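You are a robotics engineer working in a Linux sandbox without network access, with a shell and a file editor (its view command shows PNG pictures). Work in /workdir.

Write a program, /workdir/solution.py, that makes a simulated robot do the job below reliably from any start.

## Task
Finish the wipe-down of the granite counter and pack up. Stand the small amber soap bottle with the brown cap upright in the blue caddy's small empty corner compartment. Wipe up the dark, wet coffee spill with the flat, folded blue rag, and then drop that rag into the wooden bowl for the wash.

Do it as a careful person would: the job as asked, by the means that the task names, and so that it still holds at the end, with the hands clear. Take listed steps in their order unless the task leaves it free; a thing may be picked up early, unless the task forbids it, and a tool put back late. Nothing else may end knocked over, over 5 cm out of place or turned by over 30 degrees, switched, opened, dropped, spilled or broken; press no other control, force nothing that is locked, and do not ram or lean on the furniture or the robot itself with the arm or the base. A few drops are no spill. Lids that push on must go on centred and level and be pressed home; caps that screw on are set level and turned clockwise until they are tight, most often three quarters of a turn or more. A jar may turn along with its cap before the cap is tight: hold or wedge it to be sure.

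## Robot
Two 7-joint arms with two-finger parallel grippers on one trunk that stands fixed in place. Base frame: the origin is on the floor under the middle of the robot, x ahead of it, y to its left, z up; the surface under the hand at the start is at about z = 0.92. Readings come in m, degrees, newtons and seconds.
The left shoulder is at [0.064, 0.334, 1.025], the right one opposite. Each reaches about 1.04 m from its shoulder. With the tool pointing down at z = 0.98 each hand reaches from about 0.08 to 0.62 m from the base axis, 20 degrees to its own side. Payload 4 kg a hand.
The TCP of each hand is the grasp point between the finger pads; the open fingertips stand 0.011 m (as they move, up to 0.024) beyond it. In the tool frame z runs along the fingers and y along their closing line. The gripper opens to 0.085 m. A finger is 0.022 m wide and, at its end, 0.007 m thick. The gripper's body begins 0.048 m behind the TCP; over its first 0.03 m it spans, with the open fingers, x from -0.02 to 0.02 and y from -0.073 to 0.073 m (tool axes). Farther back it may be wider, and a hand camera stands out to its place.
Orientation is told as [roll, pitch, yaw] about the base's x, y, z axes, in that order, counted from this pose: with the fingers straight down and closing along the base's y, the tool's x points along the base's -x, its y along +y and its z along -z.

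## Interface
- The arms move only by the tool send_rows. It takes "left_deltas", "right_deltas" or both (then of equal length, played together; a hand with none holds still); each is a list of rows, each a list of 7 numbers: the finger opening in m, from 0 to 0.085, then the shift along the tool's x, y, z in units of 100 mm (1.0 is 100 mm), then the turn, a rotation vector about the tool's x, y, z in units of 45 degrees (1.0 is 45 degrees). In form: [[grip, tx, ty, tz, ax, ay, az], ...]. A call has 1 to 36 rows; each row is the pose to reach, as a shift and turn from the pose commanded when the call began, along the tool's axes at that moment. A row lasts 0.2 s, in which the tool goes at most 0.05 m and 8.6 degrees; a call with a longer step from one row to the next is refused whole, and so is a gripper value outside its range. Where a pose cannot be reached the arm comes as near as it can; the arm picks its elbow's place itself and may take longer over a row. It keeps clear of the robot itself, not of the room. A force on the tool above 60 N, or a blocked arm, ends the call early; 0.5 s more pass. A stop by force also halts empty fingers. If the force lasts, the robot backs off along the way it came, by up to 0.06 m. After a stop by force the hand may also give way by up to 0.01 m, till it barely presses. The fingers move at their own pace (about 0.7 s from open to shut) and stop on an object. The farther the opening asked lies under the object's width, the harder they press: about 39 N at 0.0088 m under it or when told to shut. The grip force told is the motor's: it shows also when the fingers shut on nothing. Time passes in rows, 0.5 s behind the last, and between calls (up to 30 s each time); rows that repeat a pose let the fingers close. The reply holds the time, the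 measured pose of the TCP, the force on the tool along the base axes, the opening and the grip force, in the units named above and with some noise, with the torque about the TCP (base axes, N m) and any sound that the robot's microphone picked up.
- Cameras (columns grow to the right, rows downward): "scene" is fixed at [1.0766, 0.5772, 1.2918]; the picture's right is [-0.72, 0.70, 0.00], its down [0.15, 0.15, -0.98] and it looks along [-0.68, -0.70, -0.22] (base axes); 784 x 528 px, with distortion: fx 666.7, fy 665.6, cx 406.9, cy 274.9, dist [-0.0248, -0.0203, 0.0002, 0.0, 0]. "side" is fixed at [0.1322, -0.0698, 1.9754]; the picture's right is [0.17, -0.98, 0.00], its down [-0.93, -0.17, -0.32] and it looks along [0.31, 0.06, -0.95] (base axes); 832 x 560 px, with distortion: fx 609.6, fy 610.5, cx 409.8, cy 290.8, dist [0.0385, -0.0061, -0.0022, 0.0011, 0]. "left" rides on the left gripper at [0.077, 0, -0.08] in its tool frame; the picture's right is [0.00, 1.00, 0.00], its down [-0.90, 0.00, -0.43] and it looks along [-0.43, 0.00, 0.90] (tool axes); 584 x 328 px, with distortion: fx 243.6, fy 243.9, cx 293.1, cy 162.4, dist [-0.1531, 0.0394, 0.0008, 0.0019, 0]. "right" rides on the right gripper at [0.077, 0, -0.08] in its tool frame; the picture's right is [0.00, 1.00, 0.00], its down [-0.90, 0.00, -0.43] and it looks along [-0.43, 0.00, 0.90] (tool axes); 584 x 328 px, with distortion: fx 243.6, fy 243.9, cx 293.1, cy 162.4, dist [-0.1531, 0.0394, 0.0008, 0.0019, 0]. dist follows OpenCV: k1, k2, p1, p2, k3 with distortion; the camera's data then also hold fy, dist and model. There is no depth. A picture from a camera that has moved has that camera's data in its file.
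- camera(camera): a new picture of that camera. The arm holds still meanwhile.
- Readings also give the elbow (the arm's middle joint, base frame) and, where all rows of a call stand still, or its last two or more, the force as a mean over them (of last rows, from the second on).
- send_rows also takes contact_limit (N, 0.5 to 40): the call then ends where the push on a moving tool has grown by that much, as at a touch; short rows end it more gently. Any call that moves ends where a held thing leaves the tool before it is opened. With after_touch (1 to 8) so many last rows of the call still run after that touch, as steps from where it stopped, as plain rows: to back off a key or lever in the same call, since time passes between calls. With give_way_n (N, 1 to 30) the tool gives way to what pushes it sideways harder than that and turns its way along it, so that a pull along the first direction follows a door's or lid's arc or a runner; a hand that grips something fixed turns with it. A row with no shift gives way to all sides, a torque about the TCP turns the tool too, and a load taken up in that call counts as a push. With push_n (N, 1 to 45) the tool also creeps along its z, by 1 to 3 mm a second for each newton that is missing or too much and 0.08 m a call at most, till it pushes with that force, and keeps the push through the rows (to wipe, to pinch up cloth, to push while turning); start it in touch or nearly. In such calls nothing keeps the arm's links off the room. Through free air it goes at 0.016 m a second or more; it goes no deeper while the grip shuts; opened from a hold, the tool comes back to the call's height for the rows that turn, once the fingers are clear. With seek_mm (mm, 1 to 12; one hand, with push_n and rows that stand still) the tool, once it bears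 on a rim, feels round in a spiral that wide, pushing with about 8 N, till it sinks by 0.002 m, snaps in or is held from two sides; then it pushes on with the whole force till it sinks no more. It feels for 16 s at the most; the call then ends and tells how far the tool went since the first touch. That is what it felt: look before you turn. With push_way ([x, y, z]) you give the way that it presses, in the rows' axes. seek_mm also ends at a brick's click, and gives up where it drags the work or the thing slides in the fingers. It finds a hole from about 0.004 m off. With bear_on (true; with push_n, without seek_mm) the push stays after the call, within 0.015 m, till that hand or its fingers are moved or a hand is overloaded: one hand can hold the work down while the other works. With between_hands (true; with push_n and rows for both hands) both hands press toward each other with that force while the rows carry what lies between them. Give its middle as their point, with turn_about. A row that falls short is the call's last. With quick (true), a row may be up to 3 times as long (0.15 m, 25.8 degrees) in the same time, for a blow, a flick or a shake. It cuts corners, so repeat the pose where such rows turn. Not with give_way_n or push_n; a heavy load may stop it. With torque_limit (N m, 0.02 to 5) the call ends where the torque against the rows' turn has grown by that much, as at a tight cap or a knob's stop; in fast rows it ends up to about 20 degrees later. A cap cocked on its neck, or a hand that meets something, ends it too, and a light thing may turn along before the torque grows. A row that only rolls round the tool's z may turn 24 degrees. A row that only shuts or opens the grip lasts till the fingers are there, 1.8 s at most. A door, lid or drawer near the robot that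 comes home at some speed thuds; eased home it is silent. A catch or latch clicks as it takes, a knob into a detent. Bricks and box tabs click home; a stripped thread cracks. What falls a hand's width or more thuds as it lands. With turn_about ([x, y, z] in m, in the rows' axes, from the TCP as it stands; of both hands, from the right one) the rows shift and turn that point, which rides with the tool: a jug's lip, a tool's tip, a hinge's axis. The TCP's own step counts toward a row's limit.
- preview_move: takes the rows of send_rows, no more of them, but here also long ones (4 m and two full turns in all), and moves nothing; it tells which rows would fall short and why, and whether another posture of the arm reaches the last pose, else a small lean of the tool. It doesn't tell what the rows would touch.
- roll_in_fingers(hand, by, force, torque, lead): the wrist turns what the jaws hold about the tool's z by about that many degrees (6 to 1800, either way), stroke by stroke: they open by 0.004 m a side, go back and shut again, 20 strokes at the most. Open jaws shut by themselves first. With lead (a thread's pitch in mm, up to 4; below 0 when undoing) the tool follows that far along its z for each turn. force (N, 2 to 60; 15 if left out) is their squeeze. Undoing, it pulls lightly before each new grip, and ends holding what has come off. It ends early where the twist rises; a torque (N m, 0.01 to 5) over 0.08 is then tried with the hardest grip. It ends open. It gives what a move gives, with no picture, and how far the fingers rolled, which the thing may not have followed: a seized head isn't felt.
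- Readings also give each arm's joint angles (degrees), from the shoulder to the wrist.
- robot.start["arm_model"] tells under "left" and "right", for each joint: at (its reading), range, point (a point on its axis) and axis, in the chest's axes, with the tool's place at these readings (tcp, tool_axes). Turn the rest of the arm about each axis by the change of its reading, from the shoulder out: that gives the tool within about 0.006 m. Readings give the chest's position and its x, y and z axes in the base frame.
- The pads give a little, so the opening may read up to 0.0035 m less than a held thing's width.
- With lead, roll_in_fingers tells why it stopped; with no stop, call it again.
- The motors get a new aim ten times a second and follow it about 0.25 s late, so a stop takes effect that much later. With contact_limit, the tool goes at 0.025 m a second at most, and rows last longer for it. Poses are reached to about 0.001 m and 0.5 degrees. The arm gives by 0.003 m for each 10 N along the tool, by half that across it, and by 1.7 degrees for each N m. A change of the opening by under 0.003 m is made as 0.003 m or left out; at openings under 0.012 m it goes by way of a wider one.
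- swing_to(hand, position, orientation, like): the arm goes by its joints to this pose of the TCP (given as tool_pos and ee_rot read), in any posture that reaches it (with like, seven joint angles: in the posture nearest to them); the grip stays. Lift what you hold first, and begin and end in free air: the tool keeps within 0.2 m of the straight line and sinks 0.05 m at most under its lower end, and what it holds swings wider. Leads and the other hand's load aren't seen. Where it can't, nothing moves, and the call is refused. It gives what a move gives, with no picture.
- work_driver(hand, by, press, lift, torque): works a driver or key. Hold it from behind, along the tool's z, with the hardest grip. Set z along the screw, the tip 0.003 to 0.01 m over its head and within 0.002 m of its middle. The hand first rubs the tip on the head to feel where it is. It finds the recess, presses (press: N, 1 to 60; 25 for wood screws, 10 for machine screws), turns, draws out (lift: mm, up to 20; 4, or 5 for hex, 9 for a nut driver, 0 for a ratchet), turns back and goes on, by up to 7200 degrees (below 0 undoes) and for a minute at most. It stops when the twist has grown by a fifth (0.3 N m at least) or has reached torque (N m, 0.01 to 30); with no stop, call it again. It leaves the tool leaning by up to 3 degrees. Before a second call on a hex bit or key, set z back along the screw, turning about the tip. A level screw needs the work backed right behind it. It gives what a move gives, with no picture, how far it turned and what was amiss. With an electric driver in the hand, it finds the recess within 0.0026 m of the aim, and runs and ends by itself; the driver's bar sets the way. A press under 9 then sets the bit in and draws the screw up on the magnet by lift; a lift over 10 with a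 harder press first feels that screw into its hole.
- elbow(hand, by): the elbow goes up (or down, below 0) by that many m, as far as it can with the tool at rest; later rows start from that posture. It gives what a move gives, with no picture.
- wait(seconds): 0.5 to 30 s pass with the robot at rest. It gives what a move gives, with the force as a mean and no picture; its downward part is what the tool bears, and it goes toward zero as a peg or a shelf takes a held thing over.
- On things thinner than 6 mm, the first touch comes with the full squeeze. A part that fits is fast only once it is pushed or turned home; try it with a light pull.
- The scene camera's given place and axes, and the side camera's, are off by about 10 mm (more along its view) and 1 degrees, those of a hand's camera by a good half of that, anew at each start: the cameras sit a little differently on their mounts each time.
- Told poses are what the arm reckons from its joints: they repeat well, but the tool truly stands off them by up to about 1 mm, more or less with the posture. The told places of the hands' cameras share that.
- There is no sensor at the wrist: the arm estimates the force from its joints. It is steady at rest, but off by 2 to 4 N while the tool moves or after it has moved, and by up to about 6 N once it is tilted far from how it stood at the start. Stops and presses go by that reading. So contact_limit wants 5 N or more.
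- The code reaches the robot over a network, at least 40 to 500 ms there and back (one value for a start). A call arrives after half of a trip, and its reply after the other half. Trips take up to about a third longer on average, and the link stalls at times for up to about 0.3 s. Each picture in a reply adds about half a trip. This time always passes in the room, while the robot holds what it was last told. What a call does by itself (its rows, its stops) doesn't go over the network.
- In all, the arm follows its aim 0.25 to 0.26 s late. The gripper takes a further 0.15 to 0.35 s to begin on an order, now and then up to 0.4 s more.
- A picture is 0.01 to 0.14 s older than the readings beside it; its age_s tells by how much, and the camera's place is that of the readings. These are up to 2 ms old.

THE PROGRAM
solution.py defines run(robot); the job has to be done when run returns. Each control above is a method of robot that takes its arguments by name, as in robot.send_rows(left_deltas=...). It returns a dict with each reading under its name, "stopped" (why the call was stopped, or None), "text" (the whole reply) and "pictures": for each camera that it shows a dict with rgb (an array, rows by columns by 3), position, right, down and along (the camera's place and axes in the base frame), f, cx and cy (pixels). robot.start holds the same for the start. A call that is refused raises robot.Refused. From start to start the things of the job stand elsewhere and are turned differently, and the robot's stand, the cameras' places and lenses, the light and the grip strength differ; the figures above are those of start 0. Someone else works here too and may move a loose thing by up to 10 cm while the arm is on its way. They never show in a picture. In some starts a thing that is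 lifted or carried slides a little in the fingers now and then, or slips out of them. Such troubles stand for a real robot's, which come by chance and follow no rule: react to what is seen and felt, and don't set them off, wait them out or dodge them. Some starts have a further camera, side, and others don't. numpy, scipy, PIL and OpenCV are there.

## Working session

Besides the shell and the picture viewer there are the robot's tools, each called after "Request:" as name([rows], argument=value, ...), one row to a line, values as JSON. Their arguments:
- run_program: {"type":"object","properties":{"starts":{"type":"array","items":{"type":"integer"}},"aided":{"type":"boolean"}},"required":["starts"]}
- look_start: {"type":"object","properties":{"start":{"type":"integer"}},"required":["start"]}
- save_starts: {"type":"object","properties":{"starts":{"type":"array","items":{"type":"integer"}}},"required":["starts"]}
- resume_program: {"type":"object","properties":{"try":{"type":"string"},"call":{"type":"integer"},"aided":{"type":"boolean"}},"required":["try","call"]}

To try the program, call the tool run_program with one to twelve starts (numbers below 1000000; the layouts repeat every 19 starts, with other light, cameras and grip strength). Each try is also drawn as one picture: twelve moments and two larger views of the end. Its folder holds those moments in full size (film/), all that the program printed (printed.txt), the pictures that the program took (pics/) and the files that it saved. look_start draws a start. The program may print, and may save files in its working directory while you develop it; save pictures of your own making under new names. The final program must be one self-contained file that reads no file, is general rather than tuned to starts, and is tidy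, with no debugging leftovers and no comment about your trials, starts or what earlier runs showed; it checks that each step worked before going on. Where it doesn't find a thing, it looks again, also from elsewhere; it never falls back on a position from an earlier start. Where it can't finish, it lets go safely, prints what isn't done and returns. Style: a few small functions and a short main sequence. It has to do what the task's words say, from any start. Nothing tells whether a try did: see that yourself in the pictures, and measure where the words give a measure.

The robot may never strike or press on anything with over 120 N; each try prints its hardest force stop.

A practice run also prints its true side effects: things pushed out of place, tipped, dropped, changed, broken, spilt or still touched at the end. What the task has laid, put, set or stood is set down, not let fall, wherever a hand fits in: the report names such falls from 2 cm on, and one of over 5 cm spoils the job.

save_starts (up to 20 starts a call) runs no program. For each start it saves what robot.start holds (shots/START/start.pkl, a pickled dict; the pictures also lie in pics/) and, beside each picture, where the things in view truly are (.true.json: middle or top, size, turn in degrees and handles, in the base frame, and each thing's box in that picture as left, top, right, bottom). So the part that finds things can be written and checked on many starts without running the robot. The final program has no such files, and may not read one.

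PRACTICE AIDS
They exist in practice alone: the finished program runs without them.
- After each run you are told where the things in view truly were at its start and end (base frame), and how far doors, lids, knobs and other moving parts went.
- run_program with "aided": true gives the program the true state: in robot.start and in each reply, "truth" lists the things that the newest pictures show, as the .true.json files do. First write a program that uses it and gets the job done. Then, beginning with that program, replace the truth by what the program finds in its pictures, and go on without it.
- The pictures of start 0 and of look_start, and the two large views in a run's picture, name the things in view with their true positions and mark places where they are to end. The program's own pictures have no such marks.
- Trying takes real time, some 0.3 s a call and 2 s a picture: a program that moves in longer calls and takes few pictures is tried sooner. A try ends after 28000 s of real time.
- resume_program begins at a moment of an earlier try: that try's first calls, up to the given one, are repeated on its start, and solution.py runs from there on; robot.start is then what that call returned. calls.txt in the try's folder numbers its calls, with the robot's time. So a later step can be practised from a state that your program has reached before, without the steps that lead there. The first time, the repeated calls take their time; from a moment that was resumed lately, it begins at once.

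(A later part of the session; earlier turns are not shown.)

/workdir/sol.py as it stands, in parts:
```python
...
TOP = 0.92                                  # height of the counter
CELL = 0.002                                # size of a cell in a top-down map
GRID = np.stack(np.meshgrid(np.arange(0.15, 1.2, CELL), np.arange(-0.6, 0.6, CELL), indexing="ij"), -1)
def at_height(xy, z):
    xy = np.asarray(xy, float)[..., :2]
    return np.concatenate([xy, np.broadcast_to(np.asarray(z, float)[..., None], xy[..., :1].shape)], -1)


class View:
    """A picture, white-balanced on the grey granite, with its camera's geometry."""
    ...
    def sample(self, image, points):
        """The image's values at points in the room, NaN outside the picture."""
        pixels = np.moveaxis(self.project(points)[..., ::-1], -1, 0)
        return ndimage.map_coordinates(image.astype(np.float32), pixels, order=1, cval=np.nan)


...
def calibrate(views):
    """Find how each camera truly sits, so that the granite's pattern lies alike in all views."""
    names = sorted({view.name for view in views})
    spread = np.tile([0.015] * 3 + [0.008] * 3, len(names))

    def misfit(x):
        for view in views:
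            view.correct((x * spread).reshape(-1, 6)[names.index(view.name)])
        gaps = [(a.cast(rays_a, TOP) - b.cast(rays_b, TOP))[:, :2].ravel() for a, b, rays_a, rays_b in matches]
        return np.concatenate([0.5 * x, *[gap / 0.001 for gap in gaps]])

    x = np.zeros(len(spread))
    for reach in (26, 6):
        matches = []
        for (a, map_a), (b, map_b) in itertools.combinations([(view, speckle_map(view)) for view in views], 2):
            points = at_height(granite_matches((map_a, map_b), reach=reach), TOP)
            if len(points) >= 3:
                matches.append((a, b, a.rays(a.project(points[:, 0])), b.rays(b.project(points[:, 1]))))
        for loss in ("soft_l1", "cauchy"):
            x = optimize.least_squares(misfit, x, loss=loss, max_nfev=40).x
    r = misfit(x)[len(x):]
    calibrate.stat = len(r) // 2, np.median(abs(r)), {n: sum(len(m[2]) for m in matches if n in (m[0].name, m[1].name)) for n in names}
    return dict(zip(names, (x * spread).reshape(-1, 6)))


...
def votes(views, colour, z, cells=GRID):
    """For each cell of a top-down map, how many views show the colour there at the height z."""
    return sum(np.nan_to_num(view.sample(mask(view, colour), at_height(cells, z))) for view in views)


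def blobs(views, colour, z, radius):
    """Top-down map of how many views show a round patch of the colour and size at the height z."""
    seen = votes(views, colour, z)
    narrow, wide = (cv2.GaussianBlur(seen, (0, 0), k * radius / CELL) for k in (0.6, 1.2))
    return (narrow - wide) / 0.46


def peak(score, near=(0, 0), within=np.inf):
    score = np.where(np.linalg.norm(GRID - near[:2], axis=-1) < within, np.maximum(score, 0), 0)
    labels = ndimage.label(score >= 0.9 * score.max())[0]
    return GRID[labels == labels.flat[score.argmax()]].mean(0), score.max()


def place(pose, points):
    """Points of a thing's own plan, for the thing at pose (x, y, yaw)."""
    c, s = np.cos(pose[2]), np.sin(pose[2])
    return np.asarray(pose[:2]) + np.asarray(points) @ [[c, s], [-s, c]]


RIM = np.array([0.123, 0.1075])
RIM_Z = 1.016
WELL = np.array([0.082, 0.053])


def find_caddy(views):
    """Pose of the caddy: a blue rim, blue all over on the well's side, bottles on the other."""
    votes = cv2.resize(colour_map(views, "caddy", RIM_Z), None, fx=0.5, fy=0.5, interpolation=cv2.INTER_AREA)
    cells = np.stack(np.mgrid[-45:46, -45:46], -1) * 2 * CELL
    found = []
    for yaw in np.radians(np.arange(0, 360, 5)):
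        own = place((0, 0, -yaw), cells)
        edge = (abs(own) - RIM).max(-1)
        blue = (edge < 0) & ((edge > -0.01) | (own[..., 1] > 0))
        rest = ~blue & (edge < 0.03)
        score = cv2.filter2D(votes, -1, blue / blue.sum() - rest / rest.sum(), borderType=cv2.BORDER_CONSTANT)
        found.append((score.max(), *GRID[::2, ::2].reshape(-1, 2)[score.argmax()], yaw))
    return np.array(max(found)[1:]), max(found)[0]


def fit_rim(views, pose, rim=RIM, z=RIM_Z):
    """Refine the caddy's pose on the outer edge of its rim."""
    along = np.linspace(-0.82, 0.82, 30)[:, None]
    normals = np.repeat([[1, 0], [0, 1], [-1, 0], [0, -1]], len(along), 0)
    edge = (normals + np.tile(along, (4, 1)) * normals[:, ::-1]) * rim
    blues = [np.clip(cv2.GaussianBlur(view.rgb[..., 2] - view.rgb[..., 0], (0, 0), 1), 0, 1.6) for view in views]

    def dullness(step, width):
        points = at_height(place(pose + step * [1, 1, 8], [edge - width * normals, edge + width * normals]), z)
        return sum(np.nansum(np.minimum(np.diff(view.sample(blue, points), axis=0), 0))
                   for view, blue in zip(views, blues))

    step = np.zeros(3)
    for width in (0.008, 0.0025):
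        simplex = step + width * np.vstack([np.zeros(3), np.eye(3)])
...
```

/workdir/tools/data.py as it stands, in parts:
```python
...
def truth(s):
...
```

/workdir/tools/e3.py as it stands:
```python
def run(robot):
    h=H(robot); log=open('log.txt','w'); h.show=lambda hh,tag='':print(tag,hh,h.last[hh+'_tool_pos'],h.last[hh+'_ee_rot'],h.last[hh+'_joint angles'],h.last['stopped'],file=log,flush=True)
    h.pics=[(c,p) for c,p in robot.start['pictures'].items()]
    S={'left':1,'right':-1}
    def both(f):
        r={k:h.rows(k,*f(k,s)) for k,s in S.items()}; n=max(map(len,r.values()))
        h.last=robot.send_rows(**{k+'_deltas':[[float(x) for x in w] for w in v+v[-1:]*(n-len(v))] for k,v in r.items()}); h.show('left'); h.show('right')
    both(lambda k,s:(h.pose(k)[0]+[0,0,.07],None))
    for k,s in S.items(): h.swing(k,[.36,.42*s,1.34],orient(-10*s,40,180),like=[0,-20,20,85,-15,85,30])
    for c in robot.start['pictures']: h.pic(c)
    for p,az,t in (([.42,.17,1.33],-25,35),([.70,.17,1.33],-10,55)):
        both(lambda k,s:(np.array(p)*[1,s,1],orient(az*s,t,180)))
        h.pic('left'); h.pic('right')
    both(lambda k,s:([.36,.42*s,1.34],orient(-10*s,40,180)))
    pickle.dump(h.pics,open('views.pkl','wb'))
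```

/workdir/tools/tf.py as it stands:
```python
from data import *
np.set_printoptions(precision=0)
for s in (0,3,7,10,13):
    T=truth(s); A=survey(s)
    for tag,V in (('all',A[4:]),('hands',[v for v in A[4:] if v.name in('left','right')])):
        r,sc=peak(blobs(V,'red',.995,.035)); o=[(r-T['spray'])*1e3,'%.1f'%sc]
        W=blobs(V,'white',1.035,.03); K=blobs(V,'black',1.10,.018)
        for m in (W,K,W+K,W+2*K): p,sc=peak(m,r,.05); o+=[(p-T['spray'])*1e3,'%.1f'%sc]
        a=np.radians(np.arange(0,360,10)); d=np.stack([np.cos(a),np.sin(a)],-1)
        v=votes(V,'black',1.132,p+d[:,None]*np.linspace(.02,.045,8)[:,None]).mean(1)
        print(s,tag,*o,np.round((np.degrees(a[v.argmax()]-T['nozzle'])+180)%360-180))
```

```bash
cd /workdir
python3 - <<'E'
s=open('sol.py').read()
s=s[:s.index('def place(')]
s=s.replace('''    r = misfit(x)[len(x):]
    calibrate.stat = len(r) // 2, np.median(abs(r)), {n: sum(len(m[2]) for m in matches if n in (m[0].name, m[1].name)) for n in names}
''','''    misfit(x)
''')
s+='''def place(pose, points):
    """Points of a thing's own plan, for the thing at pose (x, y, yaw)."""
    c, s = np.cos(pose[2]), np.sin(pose[2])
    return np.asarray(pose[:2]) + np.asarray(points) @ [[c, s], [-s, c]]


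RIM = np.array([0.123, 0.1075])             # half the caddy's length and width
RIM_Z = TOP + 0.096
WELL = np.array([0.082, 0.053])             # the small compartment in the caddy's plan
CAP_Z = TOP + 0.138                         # middle of the standing bottle's cap
GRIP_Z = TOP + 0.134


def fit_rim(views, pose):
    """Refine the caddy's pose on the outer edge of its rim; also tells how well that fits."""
    along = np.linspace(-0.82, 0.82, 30)[:, None]
    normals = np.repeat([[1, 0], [0, 1], [-1, 0], [0, -1]], len(along), 0)
    edge = (normals + np.tile(along, (4, 1)) * normals[:, ::-1]) * RIM
    blues = [np.clip(cv2.GaussianBlur(view.rgb[..., 2] - view.rgb[..., 0], (0, 0), 1), 0, 1.6) for view in views]

    def misfit(step, width):
        points = at_height(place(pose + step * [1, 1, 8], [edge - width * normals, edge + width * normals]), RIM_Z)
        return sum(np.nansum(np.minimum(np.diff(view.sample(blue, points), axis=0), 0))
                   for view, blue in zip(views, blues))

    step = np.zeros(3)
    for width in (0.008, 0.0025):
        options = {"initial_simplex": step + width * np.eye(4, 3), "xatol": 1e-4, "fatol": 0.1}
        fit = optimize.minimize(misfit, step, (width,), "Nelder-Mead", options=options)
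        step = fit.x
    return pose + step * [1, 1, 8], -fit.fun / len(edge)


def find_caddy(views):
    """Pose of the caddy: a blue rim, blue all over on the well's side, bottles on the other."""
    seen = votes(views, "caddy", RIM_Z, GRID[::2, ::2])
    cells = np.stack(np.mgrid[-45:46, -45:46], -1) * 2 * CELL
    guesses = []
    for yaw in np.radians(np.arange(0, 360, 5)):
        own = place((0, 0, -yaw), cells)
        edge = (abs(own) - RIM).max(-1)
        rim, blue = abs(edge + 0.005) < 0.005, (edge < 0) & (own[..., 1] > 0)
        rest = ~rim & ~blue & (edge < 0.03)
        score = cv2.filter2D(seen, -1, rim / rim.sum() + blue / blue.sum() - 2 * rest / rest.sum(),
                             borderType=cv2.BORDER_CONSTANT)
        guesses.append((score.max(), *GRID[::2, ::2].reshape(-1, 2)[score.argmax()], yaw))
    pose, fit = fit_rim(views, np.array(max(guesses)[1:]))
    log("caddy", pose, max(guesses)[0], fit)
    return pose if fit > 0.6 else None


def find_spray(views):
    """Pose of the spray bottle that stands free: red label, white shoulder, black head."""
    label, count = peak(blobs(views, "red", TOP + 0.075, 0.035))
    if count < 0.25:
        return None
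    xy, _ = peak(blobs(views, "white", TOP + 0.115, 0.03) + 2 * blobs(views, "black", TOP + 0.18, 0.018), label, 0.06)
    yaws = np.radians(np.arange(0, 360, 10))
    nozzles = np.array([place((*xy, yaw), np.linspace([0.02, 0], [0.045, 0], 8)) for yaw in yaws])
    return np.array([*xy, yaws[votes(views, "black", TOP + 0.212, nozzles).sum(1).argmax()]])


# Colour, height and radius by which a thing is found.
MARKS = {"bottle": ("tan", CAP_Z, 0.017), "bowl": ("tan", TOP + 0.035, 0.095),
         "rag": ("rag", TOP + 0.02, 0.06), "spill": ("coffee", TOP, 0.03)}


def find(views, thing, least=1.2, **where):
    xy, count = peak(blobs(views, *MARKS[thing]), **where)
    log("find", thing, xy, count)
    return xy if count > least else None


def coffee_left(views, spill):
    """The places round the spill's middle that show coffee."""
    near = np.linalg.norm(GRID - spill, axis=-1) < 0.09
    return GRID[near & (cv2.blur(votes(views, "coffee", TOP), (3, 3)) > 0.6)]


# Upright blocks round things, in their own plan: x, y, half length, half width, rounding, bottom, top.
BLOCKS = {
    "caddy": [(0, 0, 0.108, 0.093, 0.015, 0, 0.10), (0, 0, 0.045, 0, 0.009, 0, 0.165),
              (-0.038, 0.025, 0.06, 0.013, 0, 0, 0.137), (-0.04, 0.065, 0.055, 0.015, 0.02, 0, 0.122),
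              (-0.035, -0.055, 0.05, 0.003, 0.04, 0, 0.29), (0.095, -0.055, 0.025, 0, 0.025, 0, 0.266)],
    "spray": [(0, 0, 0, 0, 0.032, 0, 0.11), (0, 0, 0, 0, 0.02, 0, 0.224), (0.012, 0, 0.025, 0, 0.011, 0.16, 0.224)],
    "bottle": [(0, 0, 0, 0, 0.027, 0, 0.155)],
    "bowl": [(0, 0, 0, 0, 0.096, 0, 0.053)],
    "rag": [(0, 0, 0, 0, 0.07, 0, 0.015)],
    "room": [(0.7, 0, 0.6, 1, 0, -1, -0.012), (0.7, 0.8, 0.6, 0.3, 0, 0, 0.16), (0.7, -0.8, 0.6, 0.3, 0, 0, 0.16),
             (0.7, 0.9, 0.6, 0.28, 0, 0, 0.45), (0.7, -0.9, 0.6, 0.28, 0, 0, 0.45), (0, 0, 0, 0, 0.05, 0, 1)],
    "parked arm": [(0.25, 0, 0.08, 0, 0.08, 0.39, 0.75), (0.03, 0, 0.02, 0.08, 0.07, 0, 0.7)],
}
# Balls round the hand in tool axes, and round what hangs from it in base axes: x, y, z, radius.
HAND = np.array([(x, side * y, z, r) for side in (1, -1) for x, y, z, r in [
    (0, 0.026, 0.012, 0.011), (0, 0.03, -0.01, 0.012), (0, 0.043, -0.032, 0.014), (0, 0.049, -0.053, 0.014),
    (0, 0.055, -0.075, 0.014), (0, 0.018, -0.07, 0.023), (0.06, 0.025, -0.145, 0.025)]] + [
    (0.077, 0, -0.085, 0.023), (-0.048, 0, -0.09, 0.023), (0, 0, -0.11, 0.04), (0, 0, -0.15, 0.042),
    (0, 0, -0.2, 0.046), (0, 0, -0.25, 0.055), (0, 0, -0.31, 0.062)])
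LOADS = {None: np.zeros((0, 4)), "rag": np.array([(0, 0, -0.02, 0.065)]),
         "bottle": np.array([(0, 0, z, 0.03) for z in (-0.05, -0.08, -0.11)])}
DOWN = Rotation.from_euler("y", np.pi)


def gaps(points, blocks):
    """Distance from each point to the nearest block."""
    nearest = np.inf
    x, y, z = np.moveaxis(points.astype(np.float32), -1, 0)
    for pose, (u, v, length, width, rounding, bottom, top) in blocks:
        c, s = float(np.cos(pose[2])), float(np.sin(pose[2]))
        dx, dy = x - float(pose[0]), y - float(pose[1])
        a, b = abs(c * dx + s * dy - u) - length, abs(c * dy - s * dx - v) - width
        side = np.hypot(a.clip(0), b.clip(0)) + np.maximum(a, b).clip(None, 0) - rounding
        rise = np.maximum(TOP + bottom - z, z - TOP - top)
        nearest = np.minimum(nearest, np.hypot(side.clip(0), rise.clip(0)) + np.maximum(side, rise).clip(None, 0))
    return nearest


def rotation(pose):
    """The tool's axes at a pose (x, y, z, heading, lean from straight down), the camera uppermost."""
    angles = np.stack([pose[..., 3], -pose[..., 4], np.full(pose.shape[:-1], 180.0)], -1)
    return Rotation.from_euler("ZYZ", angles, degrees=True) * DOWN


def shifted(pose, back=0.0, up=0.0):
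    """The pose drawn back along the fingers and raised."""
    moved = np.array(pose, float)
    moved[..., :3] += np.array([0, 0, up]) - back * rotation(moved).apply([0, 0, 1])
    return moved


def steps(start, end, stride):
    """Evenly spaced poses after start up to end."""
    way = end - start
    size = max(np.linalg.norm(way[..., :3], axis=-1).max() / stride, np.linalg.norm(way[..., 3:], axis=-1).max() / 7)
    return np.linspace(start, end, int(size) + 2)[1:]


class Retry(Exception):
    """A step did not go as planned and has to begin again from a fresh look."""


class Arm:
    """One arm: its kinematics, the planning of its ways and its moves."""

    def __init__(self, robot, name):
        self.robot, self.name, self.reading = robot, name, robot.start
        self.side = 1 if name == "left" else -1
        self.home = np.array([0.36, 0.42 * self.side, TOP + 0.42, -10 * self.side, 42])
        self.grip, self.load = 0.085, None
        model, chest = robot.start["arm_model"][name], np.array(robot.start["chest axes"])
        self.zero, self.limits = np.radians(model["at"]), np.radians(model["range"]).T
        self.joints = np.vstack([model["point"], model["tcp"]]) @ chest + robot.start["chest position"]
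        self.hinges = np.array(model["axis"]) @ chest
        self.tool = Rotation.from_matrix((np.array(model["tool_axes"]) @ chest).T)

    def read(self, key):
        return np.array(self.reading[f"{self.name}_{key}"])

    def axes(self):
        return Rotation.from_euler("xyz", self.read("ee_rot"), degrees=True) * DOWN

    def pose(self):
        _, across, along = self.axes().as_matrix().T
        heading = np.arctan2(across[0], -across[1])
        lean = np.arctan2(along[:2] @ [np.cos(heading), np.sin(heading)], -along[2])
        return np.array([*self.read("tool_pos"), *np.degrees([heading, lean])])

    def forward(self, angles):
        """Places of the joints and the TCP, the joints' axes and the tool's, for many postures."""
        turn, points, hinges = Rotation.identity(len(angles)), [np.tile(self.joints[0], (len(angles), 1))], []
        for hinge, link, angle in zip(self.hinges, np.diff(self.joints, axis=0), (angles - self.zero).T):
            hinges.append(turn.apply(hinge))
            turn = turn * Rotation.from_rotvec(angle[:, None] * hinge)
            points.append(points[-1] + turn.apply(link))
        return np.stack(points, 1), np.stack(hinges, 1), turn * self.tool

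    def rehearse(self, ways, blocks, unchecked=0):
        """Follow many ways in thought, as the arm would. Tells each one's cost and its least clearance."""
        angles = np.tile(np.radians(self.read("joint angles")), (len(ways), 1))
        points, hinges, tool = self.forward(angles)
        ends = np.concatenate([np.tile(self.pose(), (len(ways), 1, 1)), ways], 1).swapaxes(0, 1)
        load = LOADS[self.load]
        radii = np.r_[HAND[:, 3], load[:, 3], [0.055] * 8]
        cost, balls = 0, []
        for leg, (start, end) in enumerate(zip(ends, ends[1:])):
            for goal in [*steps(start, end, 0.025), end]:
                miss = np.c_[goal[:, :3] - points[:, 7], 0.3 * (rotation(goal) * tool.inv()).as_rotvec()]
                rates = np.concatenate([np.cross(hinges, points[:, 7:] - points[:, :7]), 0.3 * hinges], 2)
                turn = (rates @ np.linalg.solve(rates.swapaxes(1, 2) @ rates + 1e-4 * np.eye(6), miss[..., None]))[..., 0]
                angles = np.clip(angles + turn, *self.limits)
                points, hinges, tool = self.forward(angles)
                room = np.minimum(angles - self.limits[0] - [0, 0, 0, 0.15, 0, 0, 0], self.limits[1] - angles)
                cost = cost + 0.03 * (turn ** 2).sum(1) + 0.1 * np.exp(-room / 0.05).sum(1)
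                if leg >= unchecked:
                    tcp, shoulder, elbow, wrist = (points[:, [k]] for k in (7, 1, 3, 5))
                    part = np.linspace(0.25, 1, 4)[:, None]
                    balls.append(np.concatenate([tcp + HAND[:, :3] @ tool.as_matrix().swapaxes(1, 2), tcp + load[:, :3],
                                                 shoulder + part * (elbow - shoulder), wrist + 0.8 * part * (elbow - wrist)], 1))
            cost = cost + 1000 * np.linalg.norm(miss, axis=1).clip(0.003) - 3
        clear = gaps(np.array(balls), blocks) - radii
        return cost + np.exp(-clear.clip(-0.05) / 0.012).max(2).mean(0) + np.exp(-clear.clip(-0.05) / 0.012).max(0).sum(1) / 4, clear.min((0, 2))

    def choose(self, sites, leans):
        """One lean, and a heading at each site, that suit best. A site is (point, moves made there, blocks)."""
        headings = np.arange(-120, 121, 6)
        grid = np.array(list(itertools.product(leans, headings)), float)[:, ::-1]
        costs = []
        for point, moves, blocks in sites:
            poses = np.c_[np.tile(point, (len(grid), 1)), grid]
            cost, _ = self.rehearse(np.stack([shifted(poses, *move) for move in moves], 1), blocks, unchecked=1)
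            costs.append(cost.reshape(len(leans), -1))
        total = np.min(costs, 2).sum(0) + 0.004 * np.array(leans)
        best = total.argmin()
        return total[best], [np.array([*site[0], headings[cost[best].argmin()], leans[best]]) for site, cost in zip(sites, costs)]

    def route(self, goal, blocks):
        """Two poses on the way to the goal that keep it clear of the blocks."""
        start, chance = self.pose(), np.random.default_rng(0)
        middle = np.linspace(start, goal, 4)[1:3]
        spread = np.tile([0.12, 0.12, 0.1, 25, 0 if self.load else 15], (2, 1))
        best = middle
        for _ in range(7):
            vias = middle + spread * chance.normal(size=(160, 2, 5))
            vias[0] = best
            ways = np.concatenate([vias, np.tile(goal, (len(vias), 1, 1))], 1)
            cost, clear = self.rehearse(ways, blocks)
            legs = np.diff(ways[..., :3], axis=1, prepend=np.tile(start[:3], (len(vias), 1, 1)))
            order = np.argsort(cost + 0.5 * np.linalg.norm(legs, axis=2).sum(1))
            best, middle, spread = vias[order[0]], vias[order[:12]].mean(0), 1.2 * vias[order[:12]].std(0)
        log("route", self.name, goal, "cost", cost[order[0]], "clear", clear[order[0]], best)
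        if cost[order[0]] > 12:
            raise Retry("no clear way")
        return best

    def send(self, poses, **options):
        """Go through closely spaced poses; tells whether a stop ended that early."""
        for first in range(0, len(poses), 36):
            part, back = np.array(poses[first:first + 36]), self.axes().inv()
            rows = np.c_[np.full(len(part), self.grip), 10 * back.apply(part[:, :3] - self.read("tool_pos")),
                         (back * rotation(part)).as_rotvec(degrees=True) / 45]
            self.reading = self.robot.send_rows(**{f"{self.name}_deltas": rows.tolist()}, **options)
            log("sent", self.name, part[-1], "->", self.pose(), "F", self.read("force"), "op", self.read("opening"), self.read("joint angles"), self.reading["stopped"], self.reading["time_s"], self.reading["text"].split("chest axes")[1].partition("\\n")[2])
            if self.reading["stopped"]:
                return True
        return False

    def move(self, *poses, stride=0.035, **options):
        ends = [self.pose(), *poses]
        return self.send([pose for start, end in zip(ends, ends[1:]) for pose in steps(start, end, stride)], **options)

    def reach(self, *poses, stride=0.035):
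        """Move, and make sure of having arrived with the load still in hand."""
        stopped = self.move(*poses, stride=stride)
        if self.load and not self.holds():
            raise Retry(f"the {self.load} slipped out")
        if stopped or np.linalg.norm(self.pose()[:3] - poses[-1][:3]) > 0.008:
            raise Retry("the hand did not get where it was sent")

    def fingers(self, opening, **options):
        self.grip = opening
        self.reading = self.robot.send_rows(**{f"{self.name}_deltas": [[opening] + [0] * 6] * 5}, **options)
        log("fingers", self.read("opening"), self.read("grasp_force"), self.pose(), self.read("force"))

    def holds(self):
        return self.read("opening") > {"bottle": 0.015, "rag": 0.002}[self.load]

    def settle(self):
        """From high above the counter, swing to the home pose with the elbow up."""
        turn = (rotation(self.home) * DOWN.inv()).as_euler("xyz", degrees=True)
        self.reading = self.robot.swing_to(hand=self.name, position=self.home[:3].tolist(), orientation=turn.tolist(),
                                           like=[0, -20, 20, 80, -15, 85, 30])


class Job:
    """The robot and what it has seen of the counter."""

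    def __init__(self, robot):
        self.robot, self.arms = robot, [Arm(robot, "left"), Arm(robot, "right")]
        self.fixes, self.things = {}, {}
        self.wiped = False

    def look(self, *names):
        return [View(name, keep(name, self.robot.camera(camera=name)), self.fixes.get(name, np.zeros(6)))
                for name in names or self.robot.start["pictures"]]

    def blocks(self, arm, *without):
        poses = {**self.things, "room": (0, 0), "parked arm": (0, -arm.home[1])}
        return [((*pose, 0), block) for name, pose in poses.items() for block in BLOCKS.get(name, [])
                if name not in (*without, arm.load)]

    def travel(self, arm, goal):
        arm.reach(*arm.route(goal, self.blocks(arm)), goal, stride=0.025 if arm.load else 0.035)

    def choose(self, sites, leans):
        """The arm that suits the sites best, and its pose at each. A site is (point, moves, things touched)."""
        plans = [arm.choose([(point, moves, self.blocks(arm, *touched)) for point, moves, touched in sites], leans)
                 for arm in self.arms]
        log("plans", plans)
        (cost, poses), arm = min(zip(plans, self.arms), key=lambda pair: pair[0][0])
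        if cost > 12:
            raise Retry("no clear grasp")
        return arm, poses

    def survey(self, turn=0):
        """Look over the counter with all cameras, the hands' from several places, and find the things."""
        views = self.look()
        for arm in self.arms:
            for x, heading, lean in ((0.42, -25 + turn, 35), (0.70, -10 - turn, 50)):
                arm.move(np.array([x, 0.17 * arm.side, TOP + 0.41, heading * arm.side, lean]), stride=0.045)
                views += self.look(arm.name)
            arm.move(arm.home, stride=0.045)
        if not self.fixes:
            self.fixes = calibrate(views + [View(*item) for item in self.robot.start["pictures"].items()])
        found = {name: find(views, name) for name in MARKS}
        found.update(caddy=find_caddy(views), spray=find_spray(views))
        if found["spill"] is None:
            found["spill"] = self.things.get("spill")
        self.things = {name: pose for name, pose in found.items() if pose is not None}
        log("things", self.things)

    def need(self, *names):
        for name in names:
            if name not in self.things:
                raise Retry(f"the {name} was not found")
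        return [self.things[name] for name in names]

    def confirm(self, arm, name, within):
        """Check from close by that a thing is still there, and give its exact place."""
        xy = find(self.look(arm.name), name, 0.45, near=self.things[name], within=2 * within)
        if xy is None or np.linalg.norm(xy - self.things[name]) > within:
            raise Retry(f"the {name} has moved")
        self.things[name] = xy
        return xy

    def withdraw(self):
        """Let go of any load and bring both arms home."""
        for arm in self.arms:
            if arm.load:
                arm.load = None
                arm.fingers(0.05)
                arm.move(shifted(arm.pose(), back=0.06))
            if np.linalg.norm(arm.pose()[:3] - arm.home[:3]) > 0.02:
                self.travel(arm, arm.home)
                arm.settle()
                arm.fingers(0.085)

    def packed(self):
        bottle, caddy = self.need("bottle", "caddy")
        return np.linalg.norm(bottle - place(caddy, WELL)) < 0.025

    def binned(self):
        rag, bowl = self.need("rag", "bowl")
        return np.linalg.norm(rag - bowl) < 0.04


def pack_bottle(job):
    bottle, caddy = job.need("bottle", "caddy")
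    arm, (grasp, seat) = job.choose(
        [(at_height(bottle, GRIP_Z), [(0.07, 0.05), (0.07, 0), (0, 0), (0, 0.03)], ["bottle"]),
         (at_height(place(caddy, WELL), GRIP_Z + 0.005), [(0, 0.13), (0, 0), (0.06, 0)], ["bottle"])], range(40, 86, 5))
    arm.fingers(0.05)
    job.travel(arm, shifted(grasp, 0.07, 0.05))
    grasp[:2] = job.confirm(arm, "bottle", 0.012)
    arm.reach(shifted(grasp, 0.05), stride=0.02)
    grasp[:2] = job.confirm(arm, "bottle", 0.008)
    arm.reach(shifted(grasp, 0.04), grasp, stride=0.012)
    arm.fingers(0)
    arm.load = "bottle"
    arm.reach(shifted(grasp, up=0.03), stride=0.01)
    job.look(arm.name)
    job.travel(arm, shifted(seat, up=0.13))
    views = job.look()
    log("refit", fit_rim(views, caddy))
    arm.reach(shifted(seat, up=0.11), stride=0.01)
    arm.move(shifted(seat, up=-0.008), stride=0.01, contact_limit=7)
    if arm.pose()[2] > seat[2] + 0.02:
        raise Retry("the bottle did not go into the compartment")
    arm.load = None
    arm.fingers(0.05)
    job.things["bottle"] = seat[:2]
    arm.reach(shifted(arm.pose(), back=0.06), stride=0.015)


def clean_up(job):
    rag, spill, bowl = job.need("rag", "spill", "bowl")
    low = TOP + 0.03
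    arm, (pinch, wipe, drop) = job.choose(
        [(at_height(rag, low), [(0, 0.12), (0, 0)], ["rag"]),
         (at_height(spill, low), [(0, 0.12), (0, 0), (-0.04, 0.03)], ["rag"]),
         (at_height(bowl, TOP + 0.09), [(0, 0.08), (0, 0)], ["rag"])], range(0, 66, 5))
    arm.fingers(0.06)
    job.travel(arm, shifted(pinch, 0.06, 0.08))
    pinch[:2] = job.confirm(arm, "rag", 0.025)
    arm.reach(shifted(pinch, up=0.04))
    arm.move(shifted(pinch, up=-0.025), stride=0.005, contact_limit=8)
    down = arm.axes().inv().apply([0, 0, -1]).tolist()
    arm.fingers(0, push_n=8, push_way=down)
    arm.load = "rag"
    arm.reach(shifted(pinch, up=0.11), stride=0.02)
    job.look(arm.name, "scene")
    for attempt in range(3):
        job.travel(arm, shifted(wipe, 0.1, 0.09))
        left = coffee_left(job.look(arm.name), spill)
        log("coffee cells", len(left))
        if attempt and len(left) < 4:
            break
        arm.reach(shifted(wipe, up=0.06))
        arm.move(shifted(wipe, up=-0.02), stride=0.008, contact_limit=6)
        lanes = np.array([(-1, -1), (1, -1), (1, 0), (-1, 0), (-1, 1), (1, 1)]) * [0.04, 0.025]
        for lane in (lanes, -lanes[:, ::-1]):
            poses = np.tile(arm.pose(), (len(lane), 1))
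            poses[:, :2] = wipe[:2] + lane
            arm.move(*poses, stride=0.014, push_n=8, push_way=arm.axes().inv().apply([0, 0, -1]).tolist())
        job.look(arm.name, "scene")
        arm.reach(shifted(arm.pose(), up=0.08), stride=0.02)
    job.wiped = True
    job.travel(arm, shifted(drop, up=0.08))
    job.look()
    arm.reach(drop, stride=0.02)
    arm.load = None
    arm.fingers(0.085)
    arm.reach(shifted(drop, up=0.08), stride=0.02)


def run(robot):
    job = Job(robot)
    for arm in job.arms:
        arm.reading = robot.send_rows(**{f"{arm.name}_deltas": [[0.085, 0, 0, -0.35 * k, 0, 0, 0] for k in (1, 2)]})
        arm.settle()
    for attempt in range(7):
        try:
            job.survey()
            if not job.packed():
                pack_bottle(job)
            elif not (job.wiped and job.binned()):
                clean_up(job)
            else:
                print("Done.")
                return
        except Retry as trouble:
            print("Trouble:", trouble)
            log("TROUBLE", trouble)
        job.withdraw()


# DEBUG
import pickle
np.set_printoptions(precision=3, suppress=True, linewidth=250)
LOG, KEPT = [], []


def log(*items):
    LOG.append(" ".join(f"{i:.3f}" if isinstance(i, (float, np.floating)) else str(i).replace("\\n", " ").replace("array", "") for i in items))


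def keep(name, reply):
    KEPT.append((name, reply["pictures"][name], reply.get("truth")))
    log("picture", len(KEPT) - 1, name, [(t["name"], t["centre"], t.get("tilt")) for t in reply.get("truth", []) if t["name"] in ("soap bottle", "microfibre rag", "wooden bowl", "cleaning caddy")])
    return reply["pictures"][name]


_run = run


def run(robot):
    try:
        _run(robot)
    finally:
        open("log.txt", "w").write("\\n".join(LOG))
        pickle.dump((robot.start["pictures"], KEPT), open("views.pkl", "wb"))
'''
open('sol.py','w').write(s)
E
cat > tools/tp.py <<'E'
from data import *
import sol,time
class Fake:
    def __init__(s,st): s.start=pickle.load(open(f'/workdir/shots/{st%19}/start.pkl','rb'))
def setq(arm,q):
    P,_,R=arm.forward(q[None]); arm.reading={arm.name+'_joint angles':np.degrees(q),arm.name+'_tool_pos':P[0,7],arm.name+'_ee_rot':(R[0]*DOWN.inv()).as_euler('xyz',degrees=True)}
def goto(arm,*poses):
    q=np.radians(arm.read('joint angles'))[None]; ends=[arm.pose(),*poses]
    for a,b in zip(ends,ends[1:]):
        for g in [*steps(a,b,.01),b,b]:
            P,h,t=arm.forward(q); m=np.c_[g[None,:3]-P[:,7],.3*(rotation(g[None])*t.inv()).as_rotvec()]
            r=np.concatenate([np.cross(h,P[:,7:]-P[:,:7]),.3*h],2)
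            q=np.clip(q+(r@np.linalg.solve(r.swapaxes(1,2)@r+1e-4*np.eye(6),m[...,None]))[...,0],*arm.limits)
    setq(arm,q[0]); return np.linalg.norm(m)
def make(st):
    job=Job(Fake(st)); T=truth(st)
    job.things=dict(bottle=T['bottle'],bowl=T['bowl'],rag=T['rag'],spill=T['spill'],caddy=np.r_[T['caddy'],T['yaw']],spray=np.r_[T['spray'],T['nozzle']])
    for a in job.arms: setq(a,np.radians([0,-20,23.5,78.7,-14,86,32])); goto(a,a.home)
    return job
if __name__=='__main__':
  for st in map(int,sys.argv[1:]):
    job=make(st); t=time.time(); bottle,caddy,rag,spill,bowl=job.need('bottle','caddy','rag','spill','bowl'); low=.95
    for sites,leans in (([(at_height(bottle, GRIP_Z), [(0.07, 0.05), (0.07, 0), (0, 0), (0, 0.03)], ["bottle"]),
         (at_height(place(caddy, WELL), GRIP_Z + 0.005), [(0, 0.13), (0, 0), (0.06, 0)], ["bottle"])], range(40, 86, 5)),
        ([(at_height(rag, low), [(0, 0.12), (0, 0)], ["rag"]),(at_height(spill, low), [(0, 0.12), (0, 0), (-0.04, 0.03)], ["rag"]),(at_height(bowl, TOP + 0.09), [(0, 0.08), (0, 0)], ["rag"])], range(0, 66, 5))):
        o=[]
        for arm in job.arms:
            S=[(p,m,job.blocks(arm,*w)) for p,m,w in sites]; c,P=arm.choose(S,leans)
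            cl=[arm.rehearse(np.array([[shifted(p,*m) for m in s[1]]]),s[2],1)[1][0] for p,s in zip(P,S)]
            o.append(f"{arm.name[0]} {c:.2f} lean {P[0][4]:.0f} az {[int(p[3]) for p in P]} cl {[int(x*1e3) for x in cl]}")
        print(st,' | '.join(o),end='  || ')
    print('%.0fs'%(time.time()-t))
E
cd tools; python3 tp.py 0 1 2 3 4 7 10 12 13 14 16
```

```text
0 l 1.75 lean 80 az [-84, -60] cl [83, 1] | r 0.83 lean 50 az [-6, -48] cl [63, 11]  || 0 l 0.85 lean 45 az [-66, -120, -96] cl [22, 22, 17] | r 0.90 lean 40 az [-84, 84, 78] cl [21, 21, 16]  || 9s
1 l 1.11 lean 65 az [-54, -60] cl [26, 7] | r 1.13 lean 45 az [0, -36] cl [41, 3]  || 1 l 0.85 lean 40 az [-54, -108, -6] cl [21, 21, 16] | r 0.93 lean 40 az [6, 24, 72] cl [21, 21, 16]  || 6s
2 l 0.45 lean 40 az [-6, 24] cl [47, 17] | r 0.43 lean 40 az [78, 24] cl [62, 17]  || 2 l 1.53 lean 60 az [24, -18, -42] cl [22, 9, 17] | r 1.04 lean 60 az [30, 18, 36] cl [22, 22, 17]  || 10s
3 l 3.90 lean 85 az [36, 78] cl [-5, 7] | r 3.84 lean 85 az [30, 48] cl [-10, 8]  || 3 l 201.59 lean 65 az [18, -18, -36] cl [13, 4, -30] | r 1.03 lean 60 az [36, 18, 18] cl [22, 22, 17]  || 10s
4 l 1.02 lean 60 az [-54, -54] cl [39, 7] | r 1.11 lean 45 az [6, -36] cl [50, 3]  || 4 l 0.86 lean 40 az [-48, -84, -18] cl [21, 21, 16] | r 0.95 lean 35 az [-6, 24, 78] cl [21, 18, 16]  || 5s
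7 l 7.36 lean 75 az [-60, 78] cl [-20, 12] | r 7.79 lean 85 az [54, 48] cl [-16, 8]  || 7 l 464.85 lean 60 az [18, -18, -24] cl [22, 22, -185] | r 1.03 lean 60 az [36, 18, 6] cl [22, 22, 17]  || 6s
10 l 1.82 lean 80 az [-60, -60] cl [32, 1] | r 0.87 lean 50 az [-18, -48] cl [43, 11]  || 10 l 0.85 lean 45 az [-66, -66, -84] cl [22, 22, 17] | r 0.92 lean 35 az [-12, 6, 84] cl [21, 18, 16]  || 6s
12 l 0.46 lean 40 az [30, 24] cl [41, 17] | r 0.43 lean 40 az [72, 24] cl [53, 17]  || 12 l 9.59 lean 55 az [30, -24, -48] cl [-14, -11, 19] | r 1.55 lean 60 az [72, 18, 12] cl [10, 22, 17]  || 5s
13 l 1.36 lean 60 az [-48, -54] cl [18, 7] | r 1.10 lean 45 az [48, -36] cl [53, 3]  || 13 l 0.85 lean 40 az [-54, -90, -18] cl [21, 21, 16] | r 0.90 lean 40 az [6, 84, 78] cl [21, 21, 16]  || 4s
14 l 1.74 lean 80 az [-30, -60] cl [78, 1] | r 0.82 lean 50 az [18, -48] cl [70, 11]  || 14 l 0.84 lean 45 az [-66, -66, -18] cl [22, 22, 17] | r 0.90 lean 40 az [-84, 84, 66] cl [21, 21, 16]  || 5s
16 l 0.45 lean 40 az [18, 24] cl [47, 17] | r 0.43 lean 40 az [66, 24] cl [58, 17]  || 16 l 893.69 lean 55 az [18, -24, -18] cl [-20, -13, -181] | r 1.34 lean 60 az [72, 18, 12] cl [17, 22, 17]  || 7s
```

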